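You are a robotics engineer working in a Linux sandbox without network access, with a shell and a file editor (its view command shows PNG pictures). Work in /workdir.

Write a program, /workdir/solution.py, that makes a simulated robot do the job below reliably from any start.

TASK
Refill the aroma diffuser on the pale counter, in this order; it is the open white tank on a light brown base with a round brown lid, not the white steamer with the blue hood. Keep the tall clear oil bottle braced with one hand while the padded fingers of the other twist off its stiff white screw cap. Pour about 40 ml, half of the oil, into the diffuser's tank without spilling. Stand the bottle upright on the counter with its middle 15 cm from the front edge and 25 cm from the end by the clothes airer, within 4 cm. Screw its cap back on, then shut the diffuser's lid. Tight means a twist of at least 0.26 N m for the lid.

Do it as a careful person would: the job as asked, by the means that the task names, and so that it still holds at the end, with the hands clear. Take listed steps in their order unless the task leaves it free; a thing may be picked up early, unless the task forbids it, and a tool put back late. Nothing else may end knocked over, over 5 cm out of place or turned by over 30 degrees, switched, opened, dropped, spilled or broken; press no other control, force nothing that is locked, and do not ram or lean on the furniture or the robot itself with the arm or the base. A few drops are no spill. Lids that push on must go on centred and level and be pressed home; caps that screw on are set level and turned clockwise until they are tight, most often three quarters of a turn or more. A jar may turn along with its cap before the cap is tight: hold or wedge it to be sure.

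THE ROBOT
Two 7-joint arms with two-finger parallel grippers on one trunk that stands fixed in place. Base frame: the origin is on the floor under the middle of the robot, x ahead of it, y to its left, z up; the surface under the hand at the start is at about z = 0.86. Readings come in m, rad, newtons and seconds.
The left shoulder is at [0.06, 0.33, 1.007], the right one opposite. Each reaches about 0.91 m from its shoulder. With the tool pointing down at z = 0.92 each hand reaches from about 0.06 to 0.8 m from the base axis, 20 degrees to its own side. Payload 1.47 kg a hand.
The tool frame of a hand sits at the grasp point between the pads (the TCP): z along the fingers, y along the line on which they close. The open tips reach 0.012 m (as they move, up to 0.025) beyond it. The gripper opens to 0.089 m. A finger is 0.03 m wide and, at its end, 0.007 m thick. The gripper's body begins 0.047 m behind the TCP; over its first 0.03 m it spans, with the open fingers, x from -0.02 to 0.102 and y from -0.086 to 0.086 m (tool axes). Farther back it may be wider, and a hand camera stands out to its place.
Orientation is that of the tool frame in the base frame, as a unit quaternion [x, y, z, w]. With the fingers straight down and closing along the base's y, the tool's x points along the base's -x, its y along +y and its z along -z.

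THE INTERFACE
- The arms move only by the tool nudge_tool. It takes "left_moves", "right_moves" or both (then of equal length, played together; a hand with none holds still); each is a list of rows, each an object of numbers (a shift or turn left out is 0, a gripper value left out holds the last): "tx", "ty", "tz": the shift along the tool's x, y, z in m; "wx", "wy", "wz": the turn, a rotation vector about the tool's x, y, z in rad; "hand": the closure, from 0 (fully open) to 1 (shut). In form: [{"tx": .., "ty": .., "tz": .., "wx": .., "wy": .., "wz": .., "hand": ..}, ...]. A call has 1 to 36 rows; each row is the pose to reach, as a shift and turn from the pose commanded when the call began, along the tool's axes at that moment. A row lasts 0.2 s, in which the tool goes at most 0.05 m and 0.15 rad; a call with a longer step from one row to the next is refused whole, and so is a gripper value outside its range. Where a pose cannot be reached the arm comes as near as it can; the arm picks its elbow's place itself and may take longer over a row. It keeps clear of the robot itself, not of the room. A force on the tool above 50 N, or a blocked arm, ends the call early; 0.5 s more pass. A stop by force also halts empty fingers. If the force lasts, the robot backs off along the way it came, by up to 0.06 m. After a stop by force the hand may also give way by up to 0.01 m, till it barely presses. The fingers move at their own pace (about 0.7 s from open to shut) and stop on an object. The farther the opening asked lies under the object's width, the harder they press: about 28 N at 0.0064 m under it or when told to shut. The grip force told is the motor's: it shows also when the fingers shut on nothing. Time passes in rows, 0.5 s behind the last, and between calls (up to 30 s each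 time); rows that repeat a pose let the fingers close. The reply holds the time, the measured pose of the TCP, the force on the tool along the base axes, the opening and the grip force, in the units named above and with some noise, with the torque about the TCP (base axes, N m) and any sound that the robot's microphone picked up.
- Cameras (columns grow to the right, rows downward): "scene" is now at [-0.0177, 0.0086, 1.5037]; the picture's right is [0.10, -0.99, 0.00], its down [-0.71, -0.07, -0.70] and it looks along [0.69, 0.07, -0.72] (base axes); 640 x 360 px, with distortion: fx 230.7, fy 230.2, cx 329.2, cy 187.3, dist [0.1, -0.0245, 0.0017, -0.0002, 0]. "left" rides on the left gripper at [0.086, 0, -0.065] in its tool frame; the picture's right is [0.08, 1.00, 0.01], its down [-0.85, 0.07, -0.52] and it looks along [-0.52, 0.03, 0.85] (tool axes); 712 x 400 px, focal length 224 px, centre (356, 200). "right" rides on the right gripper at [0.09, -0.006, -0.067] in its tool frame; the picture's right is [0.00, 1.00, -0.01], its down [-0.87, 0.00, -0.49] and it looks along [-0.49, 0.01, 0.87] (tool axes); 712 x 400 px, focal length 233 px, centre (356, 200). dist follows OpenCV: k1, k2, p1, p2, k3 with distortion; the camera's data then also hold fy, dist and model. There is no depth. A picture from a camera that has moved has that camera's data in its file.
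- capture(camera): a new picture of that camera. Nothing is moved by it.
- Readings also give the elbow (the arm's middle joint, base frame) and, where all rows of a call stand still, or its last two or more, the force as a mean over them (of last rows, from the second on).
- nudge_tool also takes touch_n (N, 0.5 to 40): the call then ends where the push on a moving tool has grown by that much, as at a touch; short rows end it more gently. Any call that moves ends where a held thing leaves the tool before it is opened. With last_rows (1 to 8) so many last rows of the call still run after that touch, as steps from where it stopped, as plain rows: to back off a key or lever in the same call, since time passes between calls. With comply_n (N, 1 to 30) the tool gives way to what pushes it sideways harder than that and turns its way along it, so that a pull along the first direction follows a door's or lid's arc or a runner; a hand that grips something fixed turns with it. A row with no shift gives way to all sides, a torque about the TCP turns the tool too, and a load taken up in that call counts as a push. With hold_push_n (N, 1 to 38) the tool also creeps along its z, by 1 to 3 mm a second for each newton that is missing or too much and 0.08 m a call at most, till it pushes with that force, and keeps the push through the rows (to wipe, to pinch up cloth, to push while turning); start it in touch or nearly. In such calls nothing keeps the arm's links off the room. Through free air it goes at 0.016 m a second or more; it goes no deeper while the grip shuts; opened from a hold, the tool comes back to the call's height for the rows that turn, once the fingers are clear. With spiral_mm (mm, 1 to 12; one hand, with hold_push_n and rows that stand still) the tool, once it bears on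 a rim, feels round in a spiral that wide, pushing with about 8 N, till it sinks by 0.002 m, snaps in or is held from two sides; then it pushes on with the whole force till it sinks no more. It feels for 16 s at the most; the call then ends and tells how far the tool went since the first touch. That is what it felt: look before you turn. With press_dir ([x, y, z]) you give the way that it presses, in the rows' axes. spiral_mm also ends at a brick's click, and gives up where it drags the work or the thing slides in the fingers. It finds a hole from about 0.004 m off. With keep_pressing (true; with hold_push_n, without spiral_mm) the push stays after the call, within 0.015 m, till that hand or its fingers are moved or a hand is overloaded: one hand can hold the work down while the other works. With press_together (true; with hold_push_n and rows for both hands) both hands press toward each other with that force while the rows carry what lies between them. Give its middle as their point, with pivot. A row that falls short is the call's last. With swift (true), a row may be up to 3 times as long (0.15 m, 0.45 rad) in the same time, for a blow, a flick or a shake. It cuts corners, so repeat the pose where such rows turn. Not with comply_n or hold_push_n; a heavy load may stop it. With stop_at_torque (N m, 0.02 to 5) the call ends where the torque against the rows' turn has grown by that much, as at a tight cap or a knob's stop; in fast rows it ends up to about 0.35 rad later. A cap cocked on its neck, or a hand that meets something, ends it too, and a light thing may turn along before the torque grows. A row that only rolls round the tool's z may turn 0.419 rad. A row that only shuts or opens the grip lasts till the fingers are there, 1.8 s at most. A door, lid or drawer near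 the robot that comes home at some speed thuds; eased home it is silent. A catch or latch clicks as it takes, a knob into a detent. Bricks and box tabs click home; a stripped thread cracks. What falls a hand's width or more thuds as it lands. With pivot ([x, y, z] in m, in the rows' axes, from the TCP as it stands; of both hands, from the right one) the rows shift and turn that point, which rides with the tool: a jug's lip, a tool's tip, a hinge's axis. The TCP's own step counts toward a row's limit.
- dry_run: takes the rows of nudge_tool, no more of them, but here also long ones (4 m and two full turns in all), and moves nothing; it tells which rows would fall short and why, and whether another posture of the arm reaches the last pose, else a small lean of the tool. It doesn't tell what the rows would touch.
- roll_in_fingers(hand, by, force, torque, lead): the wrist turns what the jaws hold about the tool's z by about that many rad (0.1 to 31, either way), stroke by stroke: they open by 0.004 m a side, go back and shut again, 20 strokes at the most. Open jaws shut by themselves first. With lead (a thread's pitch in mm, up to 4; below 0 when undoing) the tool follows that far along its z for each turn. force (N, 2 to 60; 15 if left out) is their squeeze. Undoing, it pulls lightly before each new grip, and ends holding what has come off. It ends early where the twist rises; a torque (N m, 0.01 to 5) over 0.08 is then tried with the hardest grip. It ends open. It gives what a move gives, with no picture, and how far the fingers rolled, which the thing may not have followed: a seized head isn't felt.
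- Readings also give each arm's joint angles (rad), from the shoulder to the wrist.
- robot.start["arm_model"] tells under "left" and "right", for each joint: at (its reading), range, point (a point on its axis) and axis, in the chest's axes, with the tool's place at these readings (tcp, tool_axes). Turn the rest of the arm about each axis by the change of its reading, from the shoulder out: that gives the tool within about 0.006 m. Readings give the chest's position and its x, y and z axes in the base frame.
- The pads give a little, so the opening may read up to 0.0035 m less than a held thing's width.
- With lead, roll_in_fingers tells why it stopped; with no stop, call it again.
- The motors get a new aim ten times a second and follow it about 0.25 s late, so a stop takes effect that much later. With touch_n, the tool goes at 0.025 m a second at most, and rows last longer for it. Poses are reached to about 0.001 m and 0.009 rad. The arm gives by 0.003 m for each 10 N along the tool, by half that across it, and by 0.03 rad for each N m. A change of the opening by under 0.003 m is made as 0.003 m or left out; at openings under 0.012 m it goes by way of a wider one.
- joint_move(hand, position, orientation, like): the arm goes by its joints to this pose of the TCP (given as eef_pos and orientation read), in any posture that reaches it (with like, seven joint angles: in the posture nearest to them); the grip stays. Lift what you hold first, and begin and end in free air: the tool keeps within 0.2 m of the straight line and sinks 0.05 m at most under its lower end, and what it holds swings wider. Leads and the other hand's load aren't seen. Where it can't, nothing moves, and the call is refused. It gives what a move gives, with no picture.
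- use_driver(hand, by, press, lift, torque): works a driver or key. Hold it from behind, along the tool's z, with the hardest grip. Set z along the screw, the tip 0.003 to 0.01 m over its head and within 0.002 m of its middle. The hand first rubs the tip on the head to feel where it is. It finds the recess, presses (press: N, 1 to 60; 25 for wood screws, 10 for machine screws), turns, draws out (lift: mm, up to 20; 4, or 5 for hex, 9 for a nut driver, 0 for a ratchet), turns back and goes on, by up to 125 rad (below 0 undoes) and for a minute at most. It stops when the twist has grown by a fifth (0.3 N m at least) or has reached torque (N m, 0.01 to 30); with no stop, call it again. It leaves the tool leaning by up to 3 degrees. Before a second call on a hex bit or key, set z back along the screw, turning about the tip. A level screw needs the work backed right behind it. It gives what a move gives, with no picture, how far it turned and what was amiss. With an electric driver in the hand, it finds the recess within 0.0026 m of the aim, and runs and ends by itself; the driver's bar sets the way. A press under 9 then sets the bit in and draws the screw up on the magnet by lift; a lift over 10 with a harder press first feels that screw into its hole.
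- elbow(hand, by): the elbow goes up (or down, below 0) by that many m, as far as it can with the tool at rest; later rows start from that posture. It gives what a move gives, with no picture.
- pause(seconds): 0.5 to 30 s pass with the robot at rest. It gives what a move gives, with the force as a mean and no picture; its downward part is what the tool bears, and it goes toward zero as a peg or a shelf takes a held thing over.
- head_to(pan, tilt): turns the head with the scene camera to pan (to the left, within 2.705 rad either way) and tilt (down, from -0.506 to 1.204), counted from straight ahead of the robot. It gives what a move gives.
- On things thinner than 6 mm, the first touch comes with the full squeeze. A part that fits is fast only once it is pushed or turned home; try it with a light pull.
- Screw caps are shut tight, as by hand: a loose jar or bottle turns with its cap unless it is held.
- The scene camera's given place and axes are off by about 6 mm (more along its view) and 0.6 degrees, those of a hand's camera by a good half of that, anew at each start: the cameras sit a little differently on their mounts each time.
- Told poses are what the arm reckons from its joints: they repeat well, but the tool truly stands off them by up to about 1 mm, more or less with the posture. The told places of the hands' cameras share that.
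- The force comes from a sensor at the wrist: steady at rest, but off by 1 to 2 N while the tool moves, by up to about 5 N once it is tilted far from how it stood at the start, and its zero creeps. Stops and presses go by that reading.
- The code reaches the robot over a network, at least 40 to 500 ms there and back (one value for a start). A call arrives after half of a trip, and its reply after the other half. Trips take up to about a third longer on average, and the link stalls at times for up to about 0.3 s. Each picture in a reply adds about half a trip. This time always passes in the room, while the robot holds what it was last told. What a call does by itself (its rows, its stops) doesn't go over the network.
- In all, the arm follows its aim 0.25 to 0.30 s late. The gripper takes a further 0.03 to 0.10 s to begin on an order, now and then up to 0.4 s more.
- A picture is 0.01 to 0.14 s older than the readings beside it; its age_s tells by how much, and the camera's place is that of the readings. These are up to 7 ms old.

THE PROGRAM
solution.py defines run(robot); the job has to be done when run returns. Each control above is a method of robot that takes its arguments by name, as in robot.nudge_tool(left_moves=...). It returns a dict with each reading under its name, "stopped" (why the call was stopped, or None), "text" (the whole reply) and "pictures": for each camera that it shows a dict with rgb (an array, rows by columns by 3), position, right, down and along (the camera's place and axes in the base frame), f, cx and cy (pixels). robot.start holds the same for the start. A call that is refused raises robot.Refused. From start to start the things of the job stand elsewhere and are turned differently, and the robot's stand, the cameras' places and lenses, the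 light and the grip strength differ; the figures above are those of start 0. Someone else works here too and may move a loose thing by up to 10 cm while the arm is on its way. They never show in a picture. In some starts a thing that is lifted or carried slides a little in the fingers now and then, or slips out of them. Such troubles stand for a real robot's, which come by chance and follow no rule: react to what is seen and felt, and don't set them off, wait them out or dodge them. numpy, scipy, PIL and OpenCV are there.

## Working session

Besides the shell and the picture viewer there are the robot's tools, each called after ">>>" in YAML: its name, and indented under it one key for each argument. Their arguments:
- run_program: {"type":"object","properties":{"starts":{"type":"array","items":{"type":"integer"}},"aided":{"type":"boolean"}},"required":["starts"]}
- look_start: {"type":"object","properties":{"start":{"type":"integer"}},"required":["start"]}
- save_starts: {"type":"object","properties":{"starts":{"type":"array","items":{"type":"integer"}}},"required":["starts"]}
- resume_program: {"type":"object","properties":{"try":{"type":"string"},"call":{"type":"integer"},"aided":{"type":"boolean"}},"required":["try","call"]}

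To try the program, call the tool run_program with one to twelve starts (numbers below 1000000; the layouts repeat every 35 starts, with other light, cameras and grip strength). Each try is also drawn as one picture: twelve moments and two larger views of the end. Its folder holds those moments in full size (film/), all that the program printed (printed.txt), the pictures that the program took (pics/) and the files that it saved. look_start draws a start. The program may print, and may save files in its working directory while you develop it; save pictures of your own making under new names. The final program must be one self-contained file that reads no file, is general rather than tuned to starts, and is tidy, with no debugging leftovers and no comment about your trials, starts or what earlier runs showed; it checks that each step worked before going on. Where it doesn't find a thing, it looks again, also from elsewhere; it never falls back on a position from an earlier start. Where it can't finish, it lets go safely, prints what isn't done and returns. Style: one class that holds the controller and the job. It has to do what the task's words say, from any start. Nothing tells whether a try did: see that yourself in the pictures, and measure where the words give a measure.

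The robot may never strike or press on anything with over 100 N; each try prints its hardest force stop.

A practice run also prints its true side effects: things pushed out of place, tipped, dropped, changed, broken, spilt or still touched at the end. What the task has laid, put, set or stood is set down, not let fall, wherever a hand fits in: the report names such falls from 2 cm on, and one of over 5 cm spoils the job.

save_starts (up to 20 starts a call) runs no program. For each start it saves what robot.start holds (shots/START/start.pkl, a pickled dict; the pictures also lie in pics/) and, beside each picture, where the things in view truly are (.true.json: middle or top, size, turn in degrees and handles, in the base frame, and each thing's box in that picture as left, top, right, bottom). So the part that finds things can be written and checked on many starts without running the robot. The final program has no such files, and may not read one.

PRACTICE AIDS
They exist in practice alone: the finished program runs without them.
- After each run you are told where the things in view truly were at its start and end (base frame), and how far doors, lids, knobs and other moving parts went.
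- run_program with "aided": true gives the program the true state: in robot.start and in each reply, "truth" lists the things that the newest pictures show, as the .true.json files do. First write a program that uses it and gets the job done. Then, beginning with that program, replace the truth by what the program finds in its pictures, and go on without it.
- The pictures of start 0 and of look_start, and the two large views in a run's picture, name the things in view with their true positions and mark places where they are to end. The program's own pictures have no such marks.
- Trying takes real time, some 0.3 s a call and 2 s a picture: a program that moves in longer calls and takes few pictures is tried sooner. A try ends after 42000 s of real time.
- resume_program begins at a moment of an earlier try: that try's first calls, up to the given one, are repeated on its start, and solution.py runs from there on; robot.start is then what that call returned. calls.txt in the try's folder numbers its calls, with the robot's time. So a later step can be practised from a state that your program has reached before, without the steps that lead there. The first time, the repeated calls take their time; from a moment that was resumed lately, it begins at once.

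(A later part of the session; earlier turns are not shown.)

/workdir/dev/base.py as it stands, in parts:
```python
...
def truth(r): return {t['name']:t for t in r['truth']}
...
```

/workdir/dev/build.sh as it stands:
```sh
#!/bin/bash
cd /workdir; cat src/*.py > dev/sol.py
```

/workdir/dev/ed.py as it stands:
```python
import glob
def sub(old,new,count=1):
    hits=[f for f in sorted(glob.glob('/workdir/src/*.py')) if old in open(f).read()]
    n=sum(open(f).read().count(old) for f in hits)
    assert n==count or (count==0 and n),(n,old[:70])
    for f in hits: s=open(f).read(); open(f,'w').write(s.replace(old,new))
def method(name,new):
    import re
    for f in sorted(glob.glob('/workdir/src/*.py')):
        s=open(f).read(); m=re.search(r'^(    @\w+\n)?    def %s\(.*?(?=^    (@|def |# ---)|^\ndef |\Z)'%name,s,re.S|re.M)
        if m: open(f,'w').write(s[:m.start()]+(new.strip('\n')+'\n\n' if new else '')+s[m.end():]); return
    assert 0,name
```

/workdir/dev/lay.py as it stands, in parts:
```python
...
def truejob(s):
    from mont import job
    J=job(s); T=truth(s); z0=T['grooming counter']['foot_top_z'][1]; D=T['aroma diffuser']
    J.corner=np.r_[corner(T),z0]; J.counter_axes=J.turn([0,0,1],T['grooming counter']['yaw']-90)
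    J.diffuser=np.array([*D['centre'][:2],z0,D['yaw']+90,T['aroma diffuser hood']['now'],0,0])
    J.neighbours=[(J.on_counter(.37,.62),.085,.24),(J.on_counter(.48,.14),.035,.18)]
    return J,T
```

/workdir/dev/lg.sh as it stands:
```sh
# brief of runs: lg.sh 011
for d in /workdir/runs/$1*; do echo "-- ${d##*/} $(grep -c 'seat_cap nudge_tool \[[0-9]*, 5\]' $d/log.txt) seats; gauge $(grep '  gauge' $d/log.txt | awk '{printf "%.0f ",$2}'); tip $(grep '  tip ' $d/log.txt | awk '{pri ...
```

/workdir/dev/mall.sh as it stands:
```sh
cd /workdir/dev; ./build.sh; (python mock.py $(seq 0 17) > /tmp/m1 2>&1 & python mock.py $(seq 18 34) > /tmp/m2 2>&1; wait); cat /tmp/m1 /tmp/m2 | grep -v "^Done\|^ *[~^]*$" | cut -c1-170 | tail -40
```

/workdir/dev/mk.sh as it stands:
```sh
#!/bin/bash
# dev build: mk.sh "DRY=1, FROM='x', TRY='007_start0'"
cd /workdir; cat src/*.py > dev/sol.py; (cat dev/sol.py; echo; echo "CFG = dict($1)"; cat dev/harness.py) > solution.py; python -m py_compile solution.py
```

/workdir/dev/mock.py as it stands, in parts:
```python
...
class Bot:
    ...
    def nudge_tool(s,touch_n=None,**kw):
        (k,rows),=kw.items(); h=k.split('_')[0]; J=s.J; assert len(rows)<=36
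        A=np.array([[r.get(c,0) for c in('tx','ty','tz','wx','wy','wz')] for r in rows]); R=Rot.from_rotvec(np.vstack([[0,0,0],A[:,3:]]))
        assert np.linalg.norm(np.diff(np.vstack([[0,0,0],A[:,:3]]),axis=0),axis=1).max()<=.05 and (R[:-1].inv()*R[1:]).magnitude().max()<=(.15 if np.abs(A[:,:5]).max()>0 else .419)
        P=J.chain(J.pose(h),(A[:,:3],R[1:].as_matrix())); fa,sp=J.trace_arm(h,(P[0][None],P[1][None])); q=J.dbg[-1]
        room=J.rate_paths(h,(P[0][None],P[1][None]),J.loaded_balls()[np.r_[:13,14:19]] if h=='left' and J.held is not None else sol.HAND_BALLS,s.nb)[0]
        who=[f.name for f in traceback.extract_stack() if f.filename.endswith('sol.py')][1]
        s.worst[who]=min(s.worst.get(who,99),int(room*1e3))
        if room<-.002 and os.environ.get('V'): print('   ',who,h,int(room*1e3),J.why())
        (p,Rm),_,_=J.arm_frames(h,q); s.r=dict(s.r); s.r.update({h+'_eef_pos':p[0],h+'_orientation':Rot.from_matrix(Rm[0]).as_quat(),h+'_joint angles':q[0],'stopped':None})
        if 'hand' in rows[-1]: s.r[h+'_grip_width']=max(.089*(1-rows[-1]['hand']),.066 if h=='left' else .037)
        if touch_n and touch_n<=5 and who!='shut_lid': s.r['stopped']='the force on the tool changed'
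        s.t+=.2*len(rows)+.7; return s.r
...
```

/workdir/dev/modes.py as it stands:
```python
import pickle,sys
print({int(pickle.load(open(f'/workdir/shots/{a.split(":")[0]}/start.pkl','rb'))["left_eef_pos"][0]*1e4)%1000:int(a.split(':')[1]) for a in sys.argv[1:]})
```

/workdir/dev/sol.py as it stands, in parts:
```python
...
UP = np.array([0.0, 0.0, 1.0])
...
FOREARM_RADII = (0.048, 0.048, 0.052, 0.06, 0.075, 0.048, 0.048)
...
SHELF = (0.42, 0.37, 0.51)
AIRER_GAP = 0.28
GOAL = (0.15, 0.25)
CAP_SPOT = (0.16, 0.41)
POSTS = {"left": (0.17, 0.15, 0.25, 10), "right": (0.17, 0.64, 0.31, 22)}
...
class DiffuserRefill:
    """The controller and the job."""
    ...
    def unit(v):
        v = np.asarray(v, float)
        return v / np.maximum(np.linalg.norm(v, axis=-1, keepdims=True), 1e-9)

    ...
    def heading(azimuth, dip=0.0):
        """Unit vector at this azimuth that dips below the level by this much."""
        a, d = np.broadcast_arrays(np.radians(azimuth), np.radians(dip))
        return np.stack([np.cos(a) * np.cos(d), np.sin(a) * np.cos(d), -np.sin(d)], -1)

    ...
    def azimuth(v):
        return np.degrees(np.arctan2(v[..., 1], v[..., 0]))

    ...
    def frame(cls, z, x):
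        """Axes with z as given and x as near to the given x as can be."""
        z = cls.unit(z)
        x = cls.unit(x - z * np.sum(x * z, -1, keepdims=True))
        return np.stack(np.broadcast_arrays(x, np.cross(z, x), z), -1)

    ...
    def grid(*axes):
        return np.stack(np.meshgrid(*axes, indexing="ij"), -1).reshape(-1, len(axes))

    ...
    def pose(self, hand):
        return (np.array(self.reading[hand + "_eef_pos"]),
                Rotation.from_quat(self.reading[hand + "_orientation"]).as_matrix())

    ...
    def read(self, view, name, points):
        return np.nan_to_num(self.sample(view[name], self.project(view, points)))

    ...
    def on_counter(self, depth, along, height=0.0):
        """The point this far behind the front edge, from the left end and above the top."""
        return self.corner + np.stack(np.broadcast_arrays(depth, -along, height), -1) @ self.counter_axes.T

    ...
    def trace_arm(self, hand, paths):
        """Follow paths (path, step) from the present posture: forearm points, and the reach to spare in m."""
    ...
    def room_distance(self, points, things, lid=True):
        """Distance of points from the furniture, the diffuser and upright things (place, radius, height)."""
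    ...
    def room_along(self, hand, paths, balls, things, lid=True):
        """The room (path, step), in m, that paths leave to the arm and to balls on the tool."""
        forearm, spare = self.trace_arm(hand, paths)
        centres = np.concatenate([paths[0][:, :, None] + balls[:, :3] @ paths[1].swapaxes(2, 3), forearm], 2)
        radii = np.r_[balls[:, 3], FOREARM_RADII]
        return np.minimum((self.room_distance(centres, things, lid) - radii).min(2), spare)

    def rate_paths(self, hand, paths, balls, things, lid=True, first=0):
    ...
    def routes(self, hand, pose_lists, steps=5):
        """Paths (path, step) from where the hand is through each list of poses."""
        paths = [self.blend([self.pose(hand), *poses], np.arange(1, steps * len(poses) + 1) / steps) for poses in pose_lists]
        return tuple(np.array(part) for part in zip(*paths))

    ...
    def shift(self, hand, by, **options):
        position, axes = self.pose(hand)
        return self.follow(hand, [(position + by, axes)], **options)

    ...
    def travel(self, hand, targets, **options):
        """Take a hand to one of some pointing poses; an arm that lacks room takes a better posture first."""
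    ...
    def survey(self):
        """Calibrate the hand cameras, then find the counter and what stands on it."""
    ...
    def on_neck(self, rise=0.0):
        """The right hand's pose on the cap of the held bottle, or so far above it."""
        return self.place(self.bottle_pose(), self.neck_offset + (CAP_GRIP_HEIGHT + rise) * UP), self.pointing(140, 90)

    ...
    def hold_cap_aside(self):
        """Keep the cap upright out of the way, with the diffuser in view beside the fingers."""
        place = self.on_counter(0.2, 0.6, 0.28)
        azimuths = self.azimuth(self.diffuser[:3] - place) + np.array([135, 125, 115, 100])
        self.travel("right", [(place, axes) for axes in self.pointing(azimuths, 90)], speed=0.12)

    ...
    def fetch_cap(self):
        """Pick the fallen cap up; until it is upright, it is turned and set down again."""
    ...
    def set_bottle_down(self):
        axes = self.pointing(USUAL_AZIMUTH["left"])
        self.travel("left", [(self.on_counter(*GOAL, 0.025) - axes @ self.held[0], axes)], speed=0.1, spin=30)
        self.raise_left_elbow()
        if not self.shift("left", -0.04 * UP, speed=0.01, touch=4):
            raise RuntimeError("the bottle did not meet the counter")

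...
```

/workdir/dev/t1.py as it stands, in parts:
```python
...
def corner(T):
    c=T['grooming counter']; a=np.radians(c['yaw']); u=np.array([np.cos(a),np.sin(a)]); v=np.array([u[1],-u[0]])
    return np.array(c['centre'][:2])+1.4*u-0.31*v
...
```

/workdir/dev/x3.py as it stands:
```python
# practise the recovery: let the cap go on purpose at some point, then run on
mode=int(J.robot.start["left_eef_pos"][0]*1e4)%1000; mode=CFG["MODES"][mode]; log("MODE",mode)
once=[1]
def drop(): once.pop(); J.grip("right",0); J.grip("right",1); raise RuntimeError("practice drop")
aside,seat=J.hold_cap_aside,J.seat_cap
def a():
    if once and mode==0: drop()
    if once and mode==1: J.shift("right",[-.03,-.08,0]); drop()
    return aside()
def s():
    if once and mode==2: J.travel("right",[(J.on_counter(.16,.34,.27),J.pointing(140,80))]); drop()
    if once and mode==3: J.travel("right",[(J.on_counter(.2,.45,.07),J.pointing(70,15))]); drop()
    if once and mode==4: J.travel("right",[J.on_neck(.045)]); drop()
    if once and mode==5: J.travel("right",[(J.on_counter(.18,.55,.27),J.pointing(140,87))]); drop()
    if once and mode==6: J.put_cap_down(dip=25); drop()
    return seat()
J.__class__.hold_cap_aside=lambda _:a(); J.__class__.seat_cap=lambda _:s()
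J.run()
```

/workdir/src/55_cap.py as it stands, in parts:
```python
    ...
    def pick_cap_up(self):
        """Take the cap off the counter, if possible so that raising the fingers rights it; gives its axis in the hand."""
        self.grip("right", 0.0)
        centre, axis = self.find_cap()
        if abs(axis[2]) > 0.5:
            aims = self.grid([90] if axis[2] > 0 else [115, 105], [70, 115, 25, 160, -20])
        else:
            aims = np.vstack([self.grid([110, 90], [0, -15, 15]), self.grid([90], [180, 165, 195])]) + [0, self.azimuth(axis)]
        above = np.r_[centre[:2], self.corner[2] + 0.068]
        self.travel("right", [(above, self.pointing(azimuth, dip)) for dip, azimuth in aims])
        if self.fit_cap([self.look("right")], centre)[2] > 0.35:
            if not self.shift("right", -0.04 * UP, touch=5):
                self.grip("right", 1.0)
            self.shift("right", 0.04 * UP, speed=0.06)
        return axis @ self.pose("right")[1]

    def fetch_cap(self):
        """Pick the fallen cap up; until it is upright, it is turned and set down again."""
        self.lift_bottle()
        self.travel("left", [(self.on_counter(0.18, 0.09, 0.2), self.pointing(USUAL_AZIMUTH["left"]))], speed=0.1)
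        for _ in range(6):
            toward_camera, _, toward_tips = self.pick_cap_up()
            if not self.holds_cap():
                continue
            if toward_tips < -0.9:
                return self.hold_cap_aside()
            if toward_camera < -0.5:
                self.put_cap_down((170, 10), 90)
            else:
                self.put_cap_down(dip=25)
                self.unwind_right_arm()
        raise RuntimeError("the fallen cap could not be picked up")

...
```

```bash
cd /workdir/dev; bash lg.sh 023; grep -h -A1 joint_move ../runs/023*/log.txt | cut -c1-60,200-330; sed -n '/== screw_cap_on/,$p' ../runs/023_start26/log.txt | grep -v "shot\|capture" | cut -c1-210 | tail -42
```

```text
-- 023_start10 1 seats; gauge 83 83 81 81 ; tip 104.9 ; rolls -4.0 4.6 ; 0 alarms; calls 161 t 349.6
TROUBLE screw_cap_on practice drop
TROUBLE stand_bottle stopped in row 15 (right hand): the held thing left the tool; the commanded pose is now the measured one
TROUBLE screw_cap_on stopped in row 15 (right hand): the held thing left the tool; the commanded pose is now the measured one
-- 023_start14 1 seats; gauge 81 81 81 81 ; tip 104.9 ; rolls -6.8 4.4 ; 0 alarms; calls 174 t 376.1
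TROUBLE screw_cap_on practice drop
-- 023_start26 0 seats; gauge 82 82 82 81 ; tip 104.9 ; rolls -4.7 ; 0 alarms; calls 114 t 230.6
TROUBLE screw_cap_on stopped in row 15 (right hand): the arm was blocked (forearm on something outside); the commanded pose is now the measured one
TROUBLE screw_cap_on stopped in row 15 (right hand): the arm was blocked (forearm on something outside); the commanded pose is now the measured one
TROUBLE screw_cap_on stopped in row 16 (right hand): the arm was blocked (forearm on something outside); the commanded pose is now the measured one
TROUBLE screw_cap_on practice drop
TROUBLE stand_bottle the right hand has no room to move
TROUBLE screw_cap_on the right hand has no room to move
#96 t198.3 screw_cap_on/stand_bottle/fetch_cap/unwind_right_765061042, 0.5198367907256845, 0.3461886130587542, -0.24240387650610407]] p[ 0.408 -0.236  1.217] w88.7 F[ 0.2 -1.   0.2]  
#97 t199.3 screw_cap_on/stand_bottle/fetch_cap/pick_cap_up/g
--
#106 t217.0 screw_cap_on/stand_bottle/fetch_cap/unwind_right8765061042, 0.5198367907256845, 0.3461886130587542, -0.24240387650610407]] p[ 0.448 -0.236  1.211] w88.7 F[-0.1  0.8 -0.6]  
#107 t218.1 screw_cap_on/stand_bottle/fetch_cap/pick_cap_up/
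--
#124 t250.4 screw_cap_on/stand_bottle/fetch_cap/unwind_right8765061042, 0.5198367907256845, 0.3461886130587542, -0.24240387650610407]] p[ 0.448 -0.235  1.212] w88.7 F[ 0.   0.9 -0.5]  
#125 t251.5 screw_cap_on/stand_bottle/fetch_cap/pick_cap_up/
#78 t156.9 screw_cap_on/grip_at_neck/withdraw/grip nudge_tool [2] p[0.378 0.027 1.077] w88.7 F[-0.1  0.   0.2]  
#79 t159.2 screw_cap_on/grip_at_neck/withdraw/shift nudge_tool [8] p[0.377 0.027 1.127] w88.7 F[ 0.4  0.1 -0.3]  
#80 t163.3 screw_cap_on/grip_at_neck/withdraw/travel nudge_tool [17] p[ 0.377 -0.361  1.177] w88.7 F[ 0.  -0.2 -0.2]  
== stand_bottle after call 80 cpu 8
#81 t165.7 screw_cap_on/stand_bottle/fetch_cap/lift_bottle/shift nudge_tool [9] p[0.378 0.033 0.974] w65.3 F[ 1.5 -1.1  0.6]  
   held [-0.1, 0.0, 5.3] [ 1.     0.    -0.009] match 1.00 err(tool) [-0.8, -0.2, -1.1] age 0
#83 t169.2 screw_cap_on/stand_bottle/fetch_cap/travel nudge_tool [13] p[0.416 0.188 1.069] w65.3 F[ 1.6 -1.4  0.7]  
#84 t170.4 screw_cap_on/stand_bottle/fetch_cap/pick_cap_up/grip nudge_tool [2] p[ 0.377 -0.361  1.177] w88.7 F[ 0.1 -0.4  0. ]  
#85 t172.9 screw_cap_on/stand_bottle/fetch_cap/pick_cap_up/find_cap/look_down/travel nudge_tool [9] p[ 0.414 -0.209  1.171] w88.7 F[ 0.2  0.1 -0.2]  
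   cap [ 0.38  -0.129  0.887] [-0.019  1.    -0.   ] 0.49899613480020205 [[0.381, -0.129, 0.889], 0.0, 90]
#87 t175.7 screw_cap_on/stand_bottle/fetch_cap/pick_cap_up/find_cap/look_down/travel nudge_tool [9] p[ 0.257 -0.166  1.049] w88.7 F[ 0.1 -0.3  0.1]  
#89 t177.9 screw_cap_on/stand_bottle/fetch_cap/pick_cap_up/find_cap/look_down/travel nudge_tool [7] p[ 0.356 -0.265  1.05 ] w88.7 F[-0.2 -0.1  0. ]  
   fitcap [ 0.38  -0.128  0.887] [-0.002  1.    -0.   ] 0.5668083095091712
   end [ 0.002 -1.     0.   ]
#91 t183.8 screw_cap_on/stand_bottle/fetch_cap/pick_cap_up/travel nudge_tool [25] p[ 0.38  -0.128  0.937] w88.7 F[ 0.2 -0.3  0. ]  
   fitcap [ 0.381 -0.13   0.887] [-0.02  1.   -0.  ] 0.5064882916909003
#93 t186.4 screw_cap_on/stand_bottle/fetch_cap/pick_cap_up/shift nudge_tool [5, 5] p[ 0.38  -0.128  0.898] w88.7 F[-0.5  0.4  0. ]  
#94 t187.8 screw_cap_on/stand_bottle/fetch_cap/pick_cap_up/grip nudge_tool [2] p[ 0.38  -0.128  0.898] w37.2 F[-0.4  0.3  0.5]  
#95 t189.8 screw_cap_on/stand_bottle/fetch_cap/pick_cap_up/shift nudge_tool [7] p[ 0.38  -0.129  0.938] w37.2 F[ 0.2  0.1 -0.2]  
#96 t196.0 screw_cap_on/stand_bottle/fetch_cap/put_cap_down/travel nudge_tool [27] p[ 0.379 -0.13   0.929] w37.2 F[-0.5 -0.3  0.1]  
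#97 t199.6 screw_cap_on/stand_bottle/fetch_cap/put_cap_down/shift nudge_tool [20, 3] p[ 0.379 -0.13   0.894] w37.2 F[-0.1 -0.6  0.7] stopped in row 15 (right hand): the force on the tool changed by as much as w
   joints [-0.12  0.26  0.02  2.93 -1.12 -1.14 -0.05] predicted [-0.12  0.34  0.03  2.92 -1.08 -1.18 -0.13]
#98 t201.0 screw_cap_on/stand_bottle/fetch_cap/put_cap_down/grip nudge_tool [2] p[ 0.379 -0.13   0.893] w88.7 F[ 0.4 -0.5 -0.3]  
#99 t202.8 screw_cap_on/stand_bottle/fetch_cap/put_cap_down/shift nudge_tool [5] p[ 0.379 -0.129  0.954] w88.7 F[-0.3 -0.3 -0.3]  
#100 t203.9 screw_cap_on/stand_bottle/fetch_cap/pick_cap_up/grip nudge_tool [2] p[ 0.379 -0.129  0.954] w88.7 F[-0.2 -0.4 -0.1]  
#101 t206.6 screw_cap_on/stand_bottle/fetch_cap/pick_cap_up/find_cap/look_down/travel nudge_tool [10] p[ 0.413 -0.211  1.17 ] w88.7 F[-0.1 -0.2 -0.3]  
   cap [ 0.381 -0.122  0.884] [0. 0. 1.] 0.6104669640104143 [[0.382, -0.122, 0.885], 115.0, 0]
#103 t209.4 screw_cap_on/stand_bottle/fetch_cap/pick_cap_up/find_cap/look_down/travel nudge_tool [9] p[ 0.257 -0.16   1.05 ] w88.7 F[-0.2  0.   0.2]  
#105 t211.7 screw_cap_on/stand_bottle/fetch_cap/pick_cap_up/find_cap/look_down/travel nudge_tool [7] p[ 0.358 -0.259  1.05 ] w88.7 F[0.1 0.1 0. ]  
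   fitcap [ 0.381 -0.122  0.884] [0. 0. 1.] 0.7377242523291146
   end [0. 0. 1.]
TROUBLE stand_bottle the right hand has no room to move
TROUBLE screw_cap_on the right hand has no room to move
#107 t214.2 let_go/withdraw/shift nudge_tool [8] p[ 0.346 -0.281  1.093] w88.7 F[0.1 0.3 0. ]  
#108 t217.5 let_go/set_bottle_down/travel nudge_tool [13] p[0.378 0.036 0.959] w65.3 F[ 1.9 -0.9  0.9]  
#109 t218.4 let_go/set_bottle_down/raise_left_elbow elbow ['left', 0.3] p[0.378 0.036 0.959] w65.3 F[ 1.8 -1.2  0.8]  
#110 t222.3 let_go/set_bottle_down/shift nudge_tool [24, 4] p[0.378 0.036 0.934] w65.3 F[ 1.6 -1.2  1.6] stopped in row 17 (left hand): the force on the tool changed by as much as was asked; the commanded pose 
   joints [ 0.39  0.08 -0.2   2.69  1.83  1.48 -2.78] predicted [ 0.39  0.14 -0.21  2.68  1.84  1.51 -2.82]
#111 t223.5 let_go/withdraw/grip nudge_tool [2] p[0.378 0.036 0.934] w88.7 F[ 1.7 -1.1  1.8]  
#112 t226.3 let_go/withdraw/shift nudge_tool [11] p[0.371 0.121 0.934] w88.7 F[ 1.8 -1.3  1.6]  
#113 t229.7 let_go/withdraw/travel nudge_tool [13] p[0.403 0.129 1.119] w88.7 F[ 1.5 -1.2  1.6]  
#114 t230.6 let_go/withdraw/raise_left_elbow elbow ['left', 0.3] p[0.402 0.129 1.119] w88.7 F[ 1.7 -1.2  1.5]  
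```

```bash
cd /workdir/dev; sed -n '/== screw_cap_on/,$p' ../runs/023_start26/log.txt | grep -v "shot\|capture" | cut -c1-170 | head -22; echo; grep -h -A1 "put_cap_down/shift\|put_cap_down/travel" ../runs/023_start10/log.txt | grep -v "^--" | cut -c1-220 | sed 's/screw_cap_on\///; s/stand_bottle\///'
```

```text
== screw_cap_on after call 59 cpu 7
#60 t114.4 screw_cap_on/put_cap_down/travel nudge_tool [26] p[ 0.379 -0.13   0.929] w36.7 F[ 0.3 -0.3 -0.4]  
#61 t117.9 screw_cap_on/put_cap_down/shift nudge_tool [20, 3] p[ 0.381 -0.129  0.897] w36.7 F[-0.1 -0.1  0. ] stopped in row 15 (right hand): the arm was blocked (forearm
   joints [ 1.48 -1.28 -1.65  2.78 -0.37  0.46 -1.36] predicted [ 1.5  -1.28 -1.72  2.77 -0.39  0.43 -1.39]
TROUBLE screw_cap_on stopped in row 15 (right hand): the arm was blocked (forearm on something outside); the commanded pose is now the measured one
== screw_cap_on after call 61 cpu 8
#62 t120.1 screw_cap_on/put_cap_down/travel nudge_tool [7] p[ 0.379 -0.131  0.929] w36.7 F[-0.1 -0.1 -0.3]  ['the right forearm leant on something, up to 13 N']
#63 t123.6 screw_cap_on/put_cap_down/shift nudge_tool [20, 3] p[ 0.381 -0.13   0.897] w36.7 F[ 0.3 -0.3  0. ] stopped in row 15 (right hand): the arm was blocked (forearm
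   joints [ 1.48 -1.28 -1.65  2.77 -0.36  0.46 -1.38] predicted [ 1.5  -1.28 -1.72  2.77 -0.37  0.44 -1.4 ]
TROUBLE screw_cap_on stopped in row 15 (right hand): the arm was blocked (forearm on something outside); the commanded pose is now the measured one
== screw_cap_on after call 63 cpu 8
#64 t125.7 screw_cap_on/put_cap_down/travel nudge_tool [7] p[ 0.379 -0.131  0.928] w36.7 F[-0.1 -0.3 -0.2]  ['the right forearm leant on something, up to 12 N']
#65 t129.4 screw_cap_on/put_cap_down/shift nudge_tool [20, 3] p[ 0.38  -0.129  0.896] w36.7 F[-0.1 -0.5  0.3] stopped in row 16 (right hand): the arm was blocked (forearm
   joints [ 1.48 -1.27 -1.66  2.77 -0.35  0.46 -1.39] predicted [ 1.5  -1.28 -1.72  2.77 -0.36  0.44 -1.41]
TROUBLE screw_cap_on stopped in row 16 (right hand): the arm was blocked (forearm on something outside); the commanded pose is now the measured one
== screw_cap_on after call 65 cpu 8
#66 t131.6 screw_cap_on/put_cap_down/travel nudge_tool [7] p[ 0.379 -0.131  0.928] w36.7 F[0.  0.  0.4]  ['the right forearm leant on something, up to 9 N']
#67 t135.2 screw_cap_on/put_cap_down/shift nudge_tool [20, 3] p[ 0.379 -0.13   0.896] w36.7 F[0.2 0.  0.1] stopped in row 15 (right hand): the force on the tool changed b
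   joints [ 1.48 -1.27 -1.65  2.77 -0.33  0.47 -1.39] predicted [ 1.5  -1.27 -1.72  2.77 -0.35  0.43 -1.42]
#68 t136.6 screw_cap_on/put_cap_down/grip nudge_tool [2] p[ 0.379 -0.131  0.896] w88.4 F[ 0.3 -0.2  0.1]  ['the right forearm leant on something, up to 9 N']
#69 t138.2 screw_cap_on/put_cap_down/shift nudge_tool [5] p[ 0.38  -0.131  0.956] w88.4 F[ 0.  -0.3 -0.4]  ['the right forearm leant on something, up to 5 N']
#70 t139.2 screw_cap_on/grip nudge_tool [2] p[ 0.379 -0.131  0.956] w88.4 F[-0.1 -0.3 -0.2]  

#60 t112.7 put_cap_down/travel nudge_tool [22] p[ 0.431 -0.043  0.916] w37.3 F[ 0.1 -0.5  0.8]  
#61 t116.2 put_cap_down/shift nudge_tool [20, 3] p[ 0.431 -0.043  0.883] w37.3 F[-0.2 -0.8  0.6] stopped in row 15 (right hand): the force on the tool changed by as much as was asked; the commanded pose now 
#62 t117.7 put_cap_down/grip nudge_tool [2] p[ 0.432 -0.043  0.883] w88.7 F[-0.1 -0.7  0.6]  
#63 t119.4 put_cap_down/shift nudge_tool [5] p[ 0.432 -0.043  0.943] w88.7 F[ 0.  -0.9  0.5]  
#64 t120.4 grip nudge_tool [2] p[ 0.432 -0.043  0.942] w88.7 F[ 0.3 -0.8  0.3]  
#90 t179.2 fetch_cap/put_cap_down/travel nudge_tool [22] p[ 0.433 -0.041  0.92 ] w37.6 F[ 0.3 -0.3  0.3]  
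#91 t184.3 fetch_cap/put_cap_down/travel nudge_tool [22] p[ 0.431 -0.042  0.915] w37.3 F[ 0.1 -1.   0.4]  
#92 t187.8 fetch_cap/put_cap_down/shift nudge_tool [20, 3] p[ 0.431 -0.043  0.881] w37.3 F[ 0.1 -0.8  1.1] stopped in row 15 (right hand): the force on the tool changed by as much as was asked; 
   joints [-0.89  0.88  1.24  2.83 -0.25 -0.71 -0.92] predicted [-0.83  0.92  1.16  2.81 -0.28 -0.75 -0.94]
#94 t190.9 fetch_cap/put_cap_down/shift nudge_tool [5] p[ 0.431 -0.043  0.941] w88.7 F[ 0.2 -0.6  0.6]  
#95 t194.2 fetch_cap/unwind_right_arm nudge_tool [13] p[ 0.408 -0.236  1.216] w88.7 F[ 0.3 -1.   0.4]  
```

View /workdir/runs/023_start26/film.png

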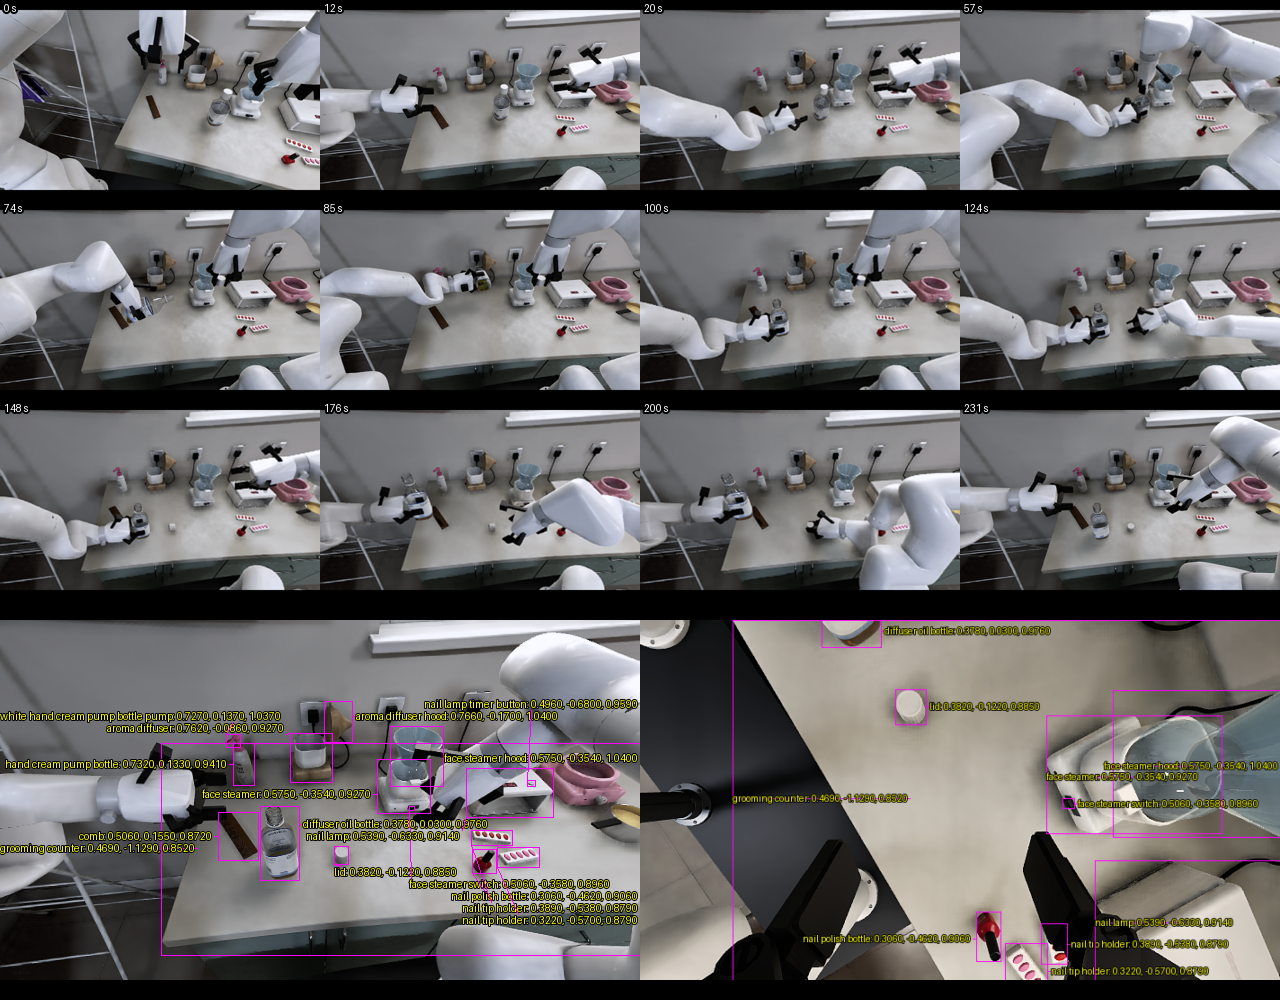

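```bash
cd /workdir/dev; cat > mock3.py <<'E'
# fallen-cap recovery in the kinematic mock
from mock import *
import io,contextlib,collections
class C(M):
    def spot_cap(s,v): return s.cap[0],s.cap[1],1
    def fit_cap(s,v,c): return s.cap[0],s.cap[1],1
    def closed_end(s,v,c,a): return a
    def holds_cap(s): return s.inhand is not None
    def grip(s,h,c):
        if h=='right':
            p,R=s.pose(h)
            if c and np.linalg.norm(p-s.cap[0])<.03: s.inhand=s.cap[1]@R
            elif not c and s.inhand is not None:
                a=R@s.inhand; a=UP*np.sign(a[2]) if abs(a[2])>.7 else s.unit(a*[1,1,0]); s.cap=np.r_[p[:2],s.corner[2]+.016],a; s.inhand=None; s.n+=1
        return sol.DiffuserRefill.grip(s,h,c)
    def follow(s,h,poses,*a,**k):
        if h=='right':
            fa,_=s.trace_arm(h,s.routes(h,[poses],3)); c=(fa[0]-s.corner)@s.counter_axes
            z=np.where((c[...,0]>0)&(c[...,1]<-.58),c[...,2]-np.array(sol.FOREARM_RADII),1); s.low=min(s.low,z.min())
        r=super().follow(h,poses,*a,**k)
        if h=='right':
            q=np.array(s.reading['right_joint angles']); s.q6=min(s.q6,q[5])
            if os.environ.get('V'): print([f.name for f in traceback.extract_stack() if f.filename.endswith('sol.py')][-2:],q,int(z.min()*1e3),int(s.azimuth(s.pose(h)[1][:,1])+90))
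        return r
seed=int(sys.argv[1]); cnt=collections.Counter()
for n in [int(a) for a in sys.argv[2:]] or range(35):
    if not truth(n): continue
    rng=np.random.default_rng([seed,n])
    K,T=truejob(n); b=Bot(K.robot.start); J=b.J=C(b); J.log=[]; b.nb=list(K.neighbours); J.low=J.q6=1; J.inhand=None; J.n=0
    for k in('corner','counter_axes','diffuser','neighbours'): setattr(J,k,getattr(K,k))
    J.survey(); J.held=np.array([-.065,0,0]),J.frame([1,0,0],UP)
    J.cap=J.on_counter(rng.uniform(.05,.28),rng.uniform(.3,.6),.016),[UP,-UP,-UP,J.heading(rng.uniform(0,360)),J.heading(rng.uniform(0,360))][rng.integers(5)]; c0=(J.cap[0]-J.corner)@J.counter_axes,J.cap[1]
    err=''
    try:
        J.set_bottle_down(); J.travel('right',[J.on_neck(.05)]); J.hold_cap_aside(); b.worst={}
        J.fetch_cap(); J.set_bottle_down(); J.travel('right',[J.on_neck(.05)])
    except RuntimeError as e: err=[f.name for f in traceback.extract_tb(e.__traceback__)][-2]
    w=min(b.worst.values()); bad=dict(err=bool(err),room=w<-10,low=J.low<.075,q6=J.q6<0); cnt.update(k for k in bad if bad[k]); cnt['n']+=1
    if (err or bad['low']) and os.environ.get('L'): print(n,*c0,err,J.n,w,int(J.low*1e3),round(J.q6,1),J.log)
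print(dict(cnt))
E
sed -i "s/if f.filename.endswith('sol.py')\]\[1\]/if f.filename.endswith('sol.py')][:2][-1]/" mock.py; (L=1 python mock3.py 1 > /tmp/a & L=1 python mock3.py 2 > /tmp/b; wait); cat /tmp/a /tmp/b | cut -c1-150
```

```text
0 [ 0.17 -0.59  0.02] [-0. -0. -1.] <module> 0 6 268 1 []
1 [ 0.13 -0.48  0.02] [ 0.56  0.83 -0.  ] <module> 0 6 310 1 []
2 [ 0.15 -0.43  0.02] [-0.17  0.99 -0.  ] <module> 0 6 320 0.9 []
4 [ 0.14 -0.56  0.02] [-0. -0. -1.] <module> 0 6 303 1 []
5 [ 0.14 -0.58  0.02] [-0.75  0.66 -0.  ] <module> 0 6 207 0.9 []
6 [ 0.08 -0.57  0.02] [ 0.35 -0.94 -0.  ] <module> 0 6 227 1 []
7 [ 0.13 -0.48  0.02] [-0. -0. -1.] <module> 0 6 316 1.0 []
8 [ 0.17 -0.58  0.02] [-0. -0. -1.] <module> 0 6 294 1 []
9 [ 0.21 -0.45  0.02] [0. 0. 1.] <module> 0 6 300 0.9 []
10 [ 0.23 -0.36  0.02] [-0. -0. -1.] <module> 0 6 320 0.7 []
11 [ 0.06 -0.45  0.02] [-0.24 -0.97 -0.  ] <module> 0 6 345 1.0 []
12 [ 0.2  -0.45  0.02] [-0. -0. -1.] <module> 0 6 289 0.8 []
13 [ 0.27 -0.57  0.02] [ 0.77  0.64 -0.  ] pick_cap_up 0 6 326 1 ['JM']
14 [ 0.18 -0.53  0.02] [-0. -0. -1.] <module> 0 6 293 0.8 []
15 [ 0.27 -0.49  0.02] [0. 0. 1.] <module> 0 6 300 0.6 []
16 [ 0.09 -0.5   0.02] [-0.85  0.53 -0.  ] <module> 0 6 233 0.8 []
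17 [ 0.21 -0.4   0.02] [-0. -0. -1.] <module> 0 6 312 0.6 []
18 [ 0.05 -0.46  0.02] [-0. -0. -1.] <module> 0 6 347 1 []
19 [ 0.16 -0.55  0.02] [0. 0. 1.] <module> 0 6 226 0.9 []
20 [ 0.18 -0.37  0.02] [-0. -0. -1.] <module> 0 6 312 0.9 []
21 [ 0.24 -0.43  0.02] [0. 0. 1.] <module> 0 6 303 0.7 []
22 [ 0.11 -0.57  0.02] [-0.13  0.99 -0.  ] <module> 0 6 265 1 []
24 [ 0.12 -0.34  0.02] [-0. -0. -1.] <module> 0 2 361 1 []
26 [ 0.1  -0.4   0.02] [ 0.89 -0.45 -0.  ] <module> 0 6 346 1 []
27 [ 0.27 -0.43  0.02] [-0. -0. -1.] <module> 0 1 299 0.8 []
28 [ 0.2  -0.5   0.02] [-0. -0. -1.] <module> 0 6 320 1 []
29 [ 0.26 -0.3   0.02] [-0.29  0.96 -0.  ] <module> 0 6 338 0.7 []
30 [ 0.22 -0.33  0.02] [ 0.63  0.78 -0.  ] <module> 0 6 320 0.8 []
31 [ 0.15 -0.4   0.02] [-0. -0. -1.] <module> 0 6 301 0.9 []
32 [ 0.09 -0.49  0.02] [-0.99  0.13 -0.  ] <module> 0 6 254 0.8 []
33 [ 0.24 -0.4   0.02] [-0.66 -0.75 -0.  ] <module> 0 6 324 0.4 []
34 [ 0.2  -0.48  0.02] [-0.15  0.99 -0.  ] <module> 0 6 313 0.9 []
{'err': 32, 'n': 32}
0 [ 0.11 -0.39  0.02] [-0. -0. -1.] <module> 0 6 321 1 []
1 [ 0.26 -0.56  0.02] [ 0.98 -0.21 -0.  ] <module> 0 0 253 0.9 ['JM', 'JM', 'JM', 'JM', 'JM', 'JM']
2 [ 0.25 -0.55  0.02] [0. 0. 1.] <module> 0 5 101 0.8 []
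4 [ 0.17 -0.5   0.02] [0. 0. 1.] <module> 0 6 286 0.9 []
5 [ 0.24 -0.5   0.02] [-1.   -0.09 -0.  ] <module> 0 6 244 0.4 []
6 [ 0.25 -0.4   0.02] [ 0.87 -0.5  -0.  ] <module> 0 6 278 0.7 []
7 [ 0.08 -0.53  0.02] [-0.63  0.78 -0.  ] <module> 0 6 292 1.0 []
8 [ 0.09 -0.33  0.02] [-0. -0. -1.] <module> 0 4 360 1.0 []
9 [ 0.17 -0.42  0.02] [0. 0. 1.] <module> 0 6 300 0.9 []
10 [ 0.24 -0.31  0.02] [0. 0. 1.] <module> 0 6 261 0.6 []
11 [ 0.11 -0.36  0.02] [-0. -0. -1.] <module> 0 6 310 1 []
12 [ 0.24 -0.3   0.02] [-0. -0. -1.] <module> 0 6 311 0.6 []
13 [ 0.25 -0.35  0.02] [-0. -0. -1.] <module> 0 6 309 0.6 []
14 [ 0.05 -0.51  0.02] [-0. -0. -1.] <module> 0 6 364 1 []
15 [ 0.11 -0.38  0.02] [0. 0. 1.] <module> 0 6 348 0.8 []
16 [ 0.12 -0.52  0.02] [-0. -0. -1.] <module> 0 6 311 1 []
17 [ 0.2  -0.59  0.02] [ 0.8 -0.6 -0. ] <module> 0 6 207 0.9 []
18 [ 0.05 -0.4   0.02] [-0. -0. -1.] <module> 0 6 347 1 []
19 [ 0.18 -0.42  0.02] [-0. -0. -1.] <module> 0 6 316 1 []
20 [ 0.12 -0.6   0.02] [0. 0. 1.] <module> 0 6 216 0.9 []
21 [ 0.2  -0.52  0.02] [ 0.74 -0.67 -0.  ] <module> 0 6 226 0.9 []
22 [ 0.09 -0.45  0.02] [-0.95  0.33 -0.  ] <module> 0 6 313 0.8 []
24 [ 0.14 -0.46  0.02] [-0. -0. -1.] <module> 0 6 321 1 []
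26 [ 0.14 -0.43  0.02] [-0. -0. -1.] <module> 0 6 324 1 []
27 [ 0.22 -0.46  0.02] [ 0.76 -0.65 -0.  ] <module> 0 6 306 0.8 []
28 [ 0.13 -0.32  0.02] [ 0.07 -1.   -0.  ] <module> 0 6 368 0.9 []
29 [ 0.09 -0.48  0.02] [-0. -0. -1.] <module> 0 6 318 1 []
30 [ 0.19 -0.37  0.02] [ 0.24  0.97 -0.  ] <module> 0 6 318 1.0 []
31 [ 0.08 -0.39  0.02] [-0. -0. -1.] <module> 0 -156 305 1 []
32 [ 0.1  -0.51  0.02] [0. 0. 1.] <module> 0 6 272 0.9 []
33 [ 0.12 -0.43  0.02] [-0. -0. -1.] <module> 0 6 325 1 []
34 [ 0.28 -0.42  0.02] [-1.  -0.1 -0. ] <module> 0 6 280 0.5 []
{'err': 32, 'n': 32, 'room': 1}
```

```bash
cd /workdir/dev; python - <<'E'
s=open('mock3.py').read()
s=s.replace("    def holds_cap(s)","""    def shift(s,h,by,**k):
        if k.get('touch')==3: by=by*.7
        r=super().shift(h,by,**k); return r and k.get('touch')!=5
    def holds_cap(s)""")
open('mock3.py','w').write(s)
E
cat > m3.sh <<'E'
./build.sh; (L=1 python mock3.py 1 > /tmp/a; L=1 python mock3.py 3 >> /tmp/a) & (L=1 python mock3.py 2 > /tmp/b; L=1 python mock3.py 4 >> /tmp/b); wait; cat /tmp/a /tmp/b | grep -v "^{" | cut -c1-130 | head -${1:-12}; cat /tmp/a /tmp/b | grep "^{"
E
bash m3.sh
```

```text
13 [ 0.27 -0.57  0.02] [ 0.77  0.64 -0.  ] pick_cap_up 0 6 326 1 ['JM']
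33 [ 0.24 -0.4   0.02] [-0.66 -0.75 -0.  ] <module> 1 0 19 -1.7 []
9 [ 0.27 -0.42  0.02] [ 0.97 -0.25 -0.  ]  1 2 13 -1.3 ['JM']
29 [ 0.16 -0.41  0.02] [ 0.6 -0.8 -0. ]  1 4 12 -1.6 ['JM']
1 [ 0.26 -0.56  0.02] [ 0.98 -0.21 -0.  ]  2 0 20 -0.9 ['JM', 'JM']
4 [ 0.11 -0.38  0.02] [-0. -0. -1.]  2 -17 12 -1.3 ['JM', 'JM']
34 [ 0.18 -0.59  0.02] [ 0.97 -0.23 -0.  ]  2 4 12 -1.4 ['JM']
{'n': 32, 'q6': 8, 'room': 1, 'err': 2, 'low': 1}
{'n': 32, 'q6': 8, 'low': 2}
{'n': 32, 'low': 1, 'q6': 6}
{'n': 32, 'room': 2, 'low': 2, 'q6': 10}
```

```bash
cd /workdir/dev; for az in "90, 75" "100, 90, 80" "110, 100, 90" "25, 40"; do sed -i "s/self.put_cap_down(dip=25)/self.put_cap_down((0), 25)/; s/self.put_cap_down(([0-9, ]*), 25)/self.put_cap_down(($az), 25)/" ../src/55_cap.py; echo "== $az"; bash m3.sh 5; done
```

```text
== 90, 75
13 [ 0.27 -0.57  0.02] [ 0.77  0.64 -0.  ] pick_cap_up 0 6 326 1 ['JM']
33 [ 0.24 -0.4   0.02] [-0.66 -0.75 -0.  ]  1 2 11 -1.6 ['JM']
4 [ 0.26 -0.44  0.02] [-0. -0. -1.]  2 4 54 -0.1 ['JM', 'JM']
9 [ 0.27 -0.42  0.02] [ 0.97 -0.25 -0.  ]  1 4 25 0.1 ['JM']
4 [ 0.11 -0.38  0.02] [-0. -0. -1.]  2 4 31 -0.1 ['JM', 'JM']
{'n': 32, 'err': 1, 'low': 1, 'q6': 1}
{'n': 32, 'low': 2, 'q6': 1}
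{'n': 32}
{'n': 32, 'low': 2, 'q6': 2}
== 100, 90, 80
13 [ 0.27 -0.57  0.02] [ 0.77  0.64 -0.  ] pick_cap_up 0 6 326 1 ['JM']
33 [ 0.24 -0.4   0.02] [-0.66 -0.75 -0.  ]  1 4 5 -1.6 ['JM']
4 [ 0.26 -0.44  0.02] [-0. -0. -1.]  2 4 71 0.2 ['JM', 'JM']
9 [ 0.27 -0.42  0.02] [ 0.97 -0.25 -0.  ]  1 4 40 0.4 ['JM']
4 [ 0.11 -0.38  0.02] [-0. -0. -1.]  2 4 45 0.2 ['JM', 'JM']
{'n': 32, 'err': 1, 'low': 1, 'q6': 1}
{'n': 32, 'low': 2}
{'n': 32}
{'n': 32, 'low': 1}
== 110, 100, 90
13 [ 0.27 -0.57  0.02] [ 0.77  0.64 -0.  ] pick_cap_up 0 6 326 1 ['JM']
4 [ 0.26 -0.44  0.02] [-0. -0. -1.]  2 4 71 0.2 ['JM', 'JM']
9 [ 0.27 -0.42  0.02] [ 0.97 -0.25 -0.  ]  1 4 40 0.4 ['JM']
4 [ 0.11 -0.38  0.02] [-0. -0. -1.]  2 4 45 0.2 ['JM', 'JM']
{'n': 32, 'err': 1}
{'n': 32, 'low': 2}
{'n': 32}
{'n': 32, 'low': 1}
== 25, 40
Still running in the background as job /tmp/bash_jobs.1000/cdef24926eca (pid 9729).
```

```bash
cd /workdir/dev; kill -- -$(cat /tmp/bash_jobs.1000/cdef24926eca/pid) 2>/dev/null; sleep 1; sed -i "s/self.put_cap_down(([0-9, ]*), 25)/self.put_cap_down((105, 95, 85), 25)/" ../src/55_cap.py; python - <<'E'
from ed import *
sub('''        return np.minimum((self.room_distance(centres, things, lid) - radii).min(2), spare)
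''','''        over_clutter = (forearm[..., 2] - FOREARM_RADII).min(2) - self.corner[2] - CLUTTER_HEIGHT[hand]
        return np.min([(self.room_distance(centres, things, lid) - radii).min(2), over_clutter, spare], 0)
''')
sub('''AIRER_GAP = 0.28
''','''AIRER_GAP = 0.28
CLUTTER_HEIGHT = {"left": 0.0, "right": 0.08}
''')
sub('''self.grid([90], [180, 165, 195])]''','''self.grid([90], [180, 165, 195, -30, 30, 150, 210])]''')
E
grep -n "210\]" ../src/55_cap.py | awk '{print length($0)}'; bash m3.sh 6
```

```text
148
13 [ 0.27 -0.57  0.02] [ 0.77  0.64 -0.  ] pick_cap_up 0 6 326 1 ['JM']
4 [ 0.11 -0.38  0.02] [-0. -0. -1.]  2 -25 54 0.4 ['JM', 'JM']
{'n': 32, 'err': 1}
{'n': 32}
{'n': 32}
{'n': 32, 'room': 1, 'low': 1}
```

```bash
cd /workdir/dev; python - <<'E'
from ed import *
sub('''            aims = np.vstack([self.grid([110, 90], [0, -15, 15]), self.grid([90], [180, 165, 195, -30, 30, 150, 210])]) + [0, self.azimuth(axis)]
''','''            along = self.azimuth(axis) + np.array([0, -15, 15, -28, 28])
            aims = np.vstack([self.grid([110, 90], along[:3]), self.grid([90], np.r_[along + 180, along[3:]])])
''')
E
sed -i 's/J.put_cap_down(dip=25)/J.put_cap_down((105,95,85),25)/' x3.py; cp /tmp/m1 /tmp/m1o; cp /tmp/m2 /tmp/m2o; bash mall.sh > /dev/null; diff <(cat /tmp/m1o /tmp/m2o) <(cat /tmp/m1 /tmp/m2) | cut -c1-150; ./mk.sh "DRY=1,EXP='x3.py',MODES=$(python modes.py 26:6 33:5 4:2 24:1)"
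```

```text
18c18
< 9 198 [59, 18, 59, 19, 4, 52, 0] [('pour',20,[-16,-71,42,0,12,0,0,0]),('right',27,90,50,'')]
---
> 9 198 [59, 18, 59, 19, 4, 52, -32] [('pour',20,[-16,-71,42,0,12,0,0,0]),('right',27,90,50,'')]
```

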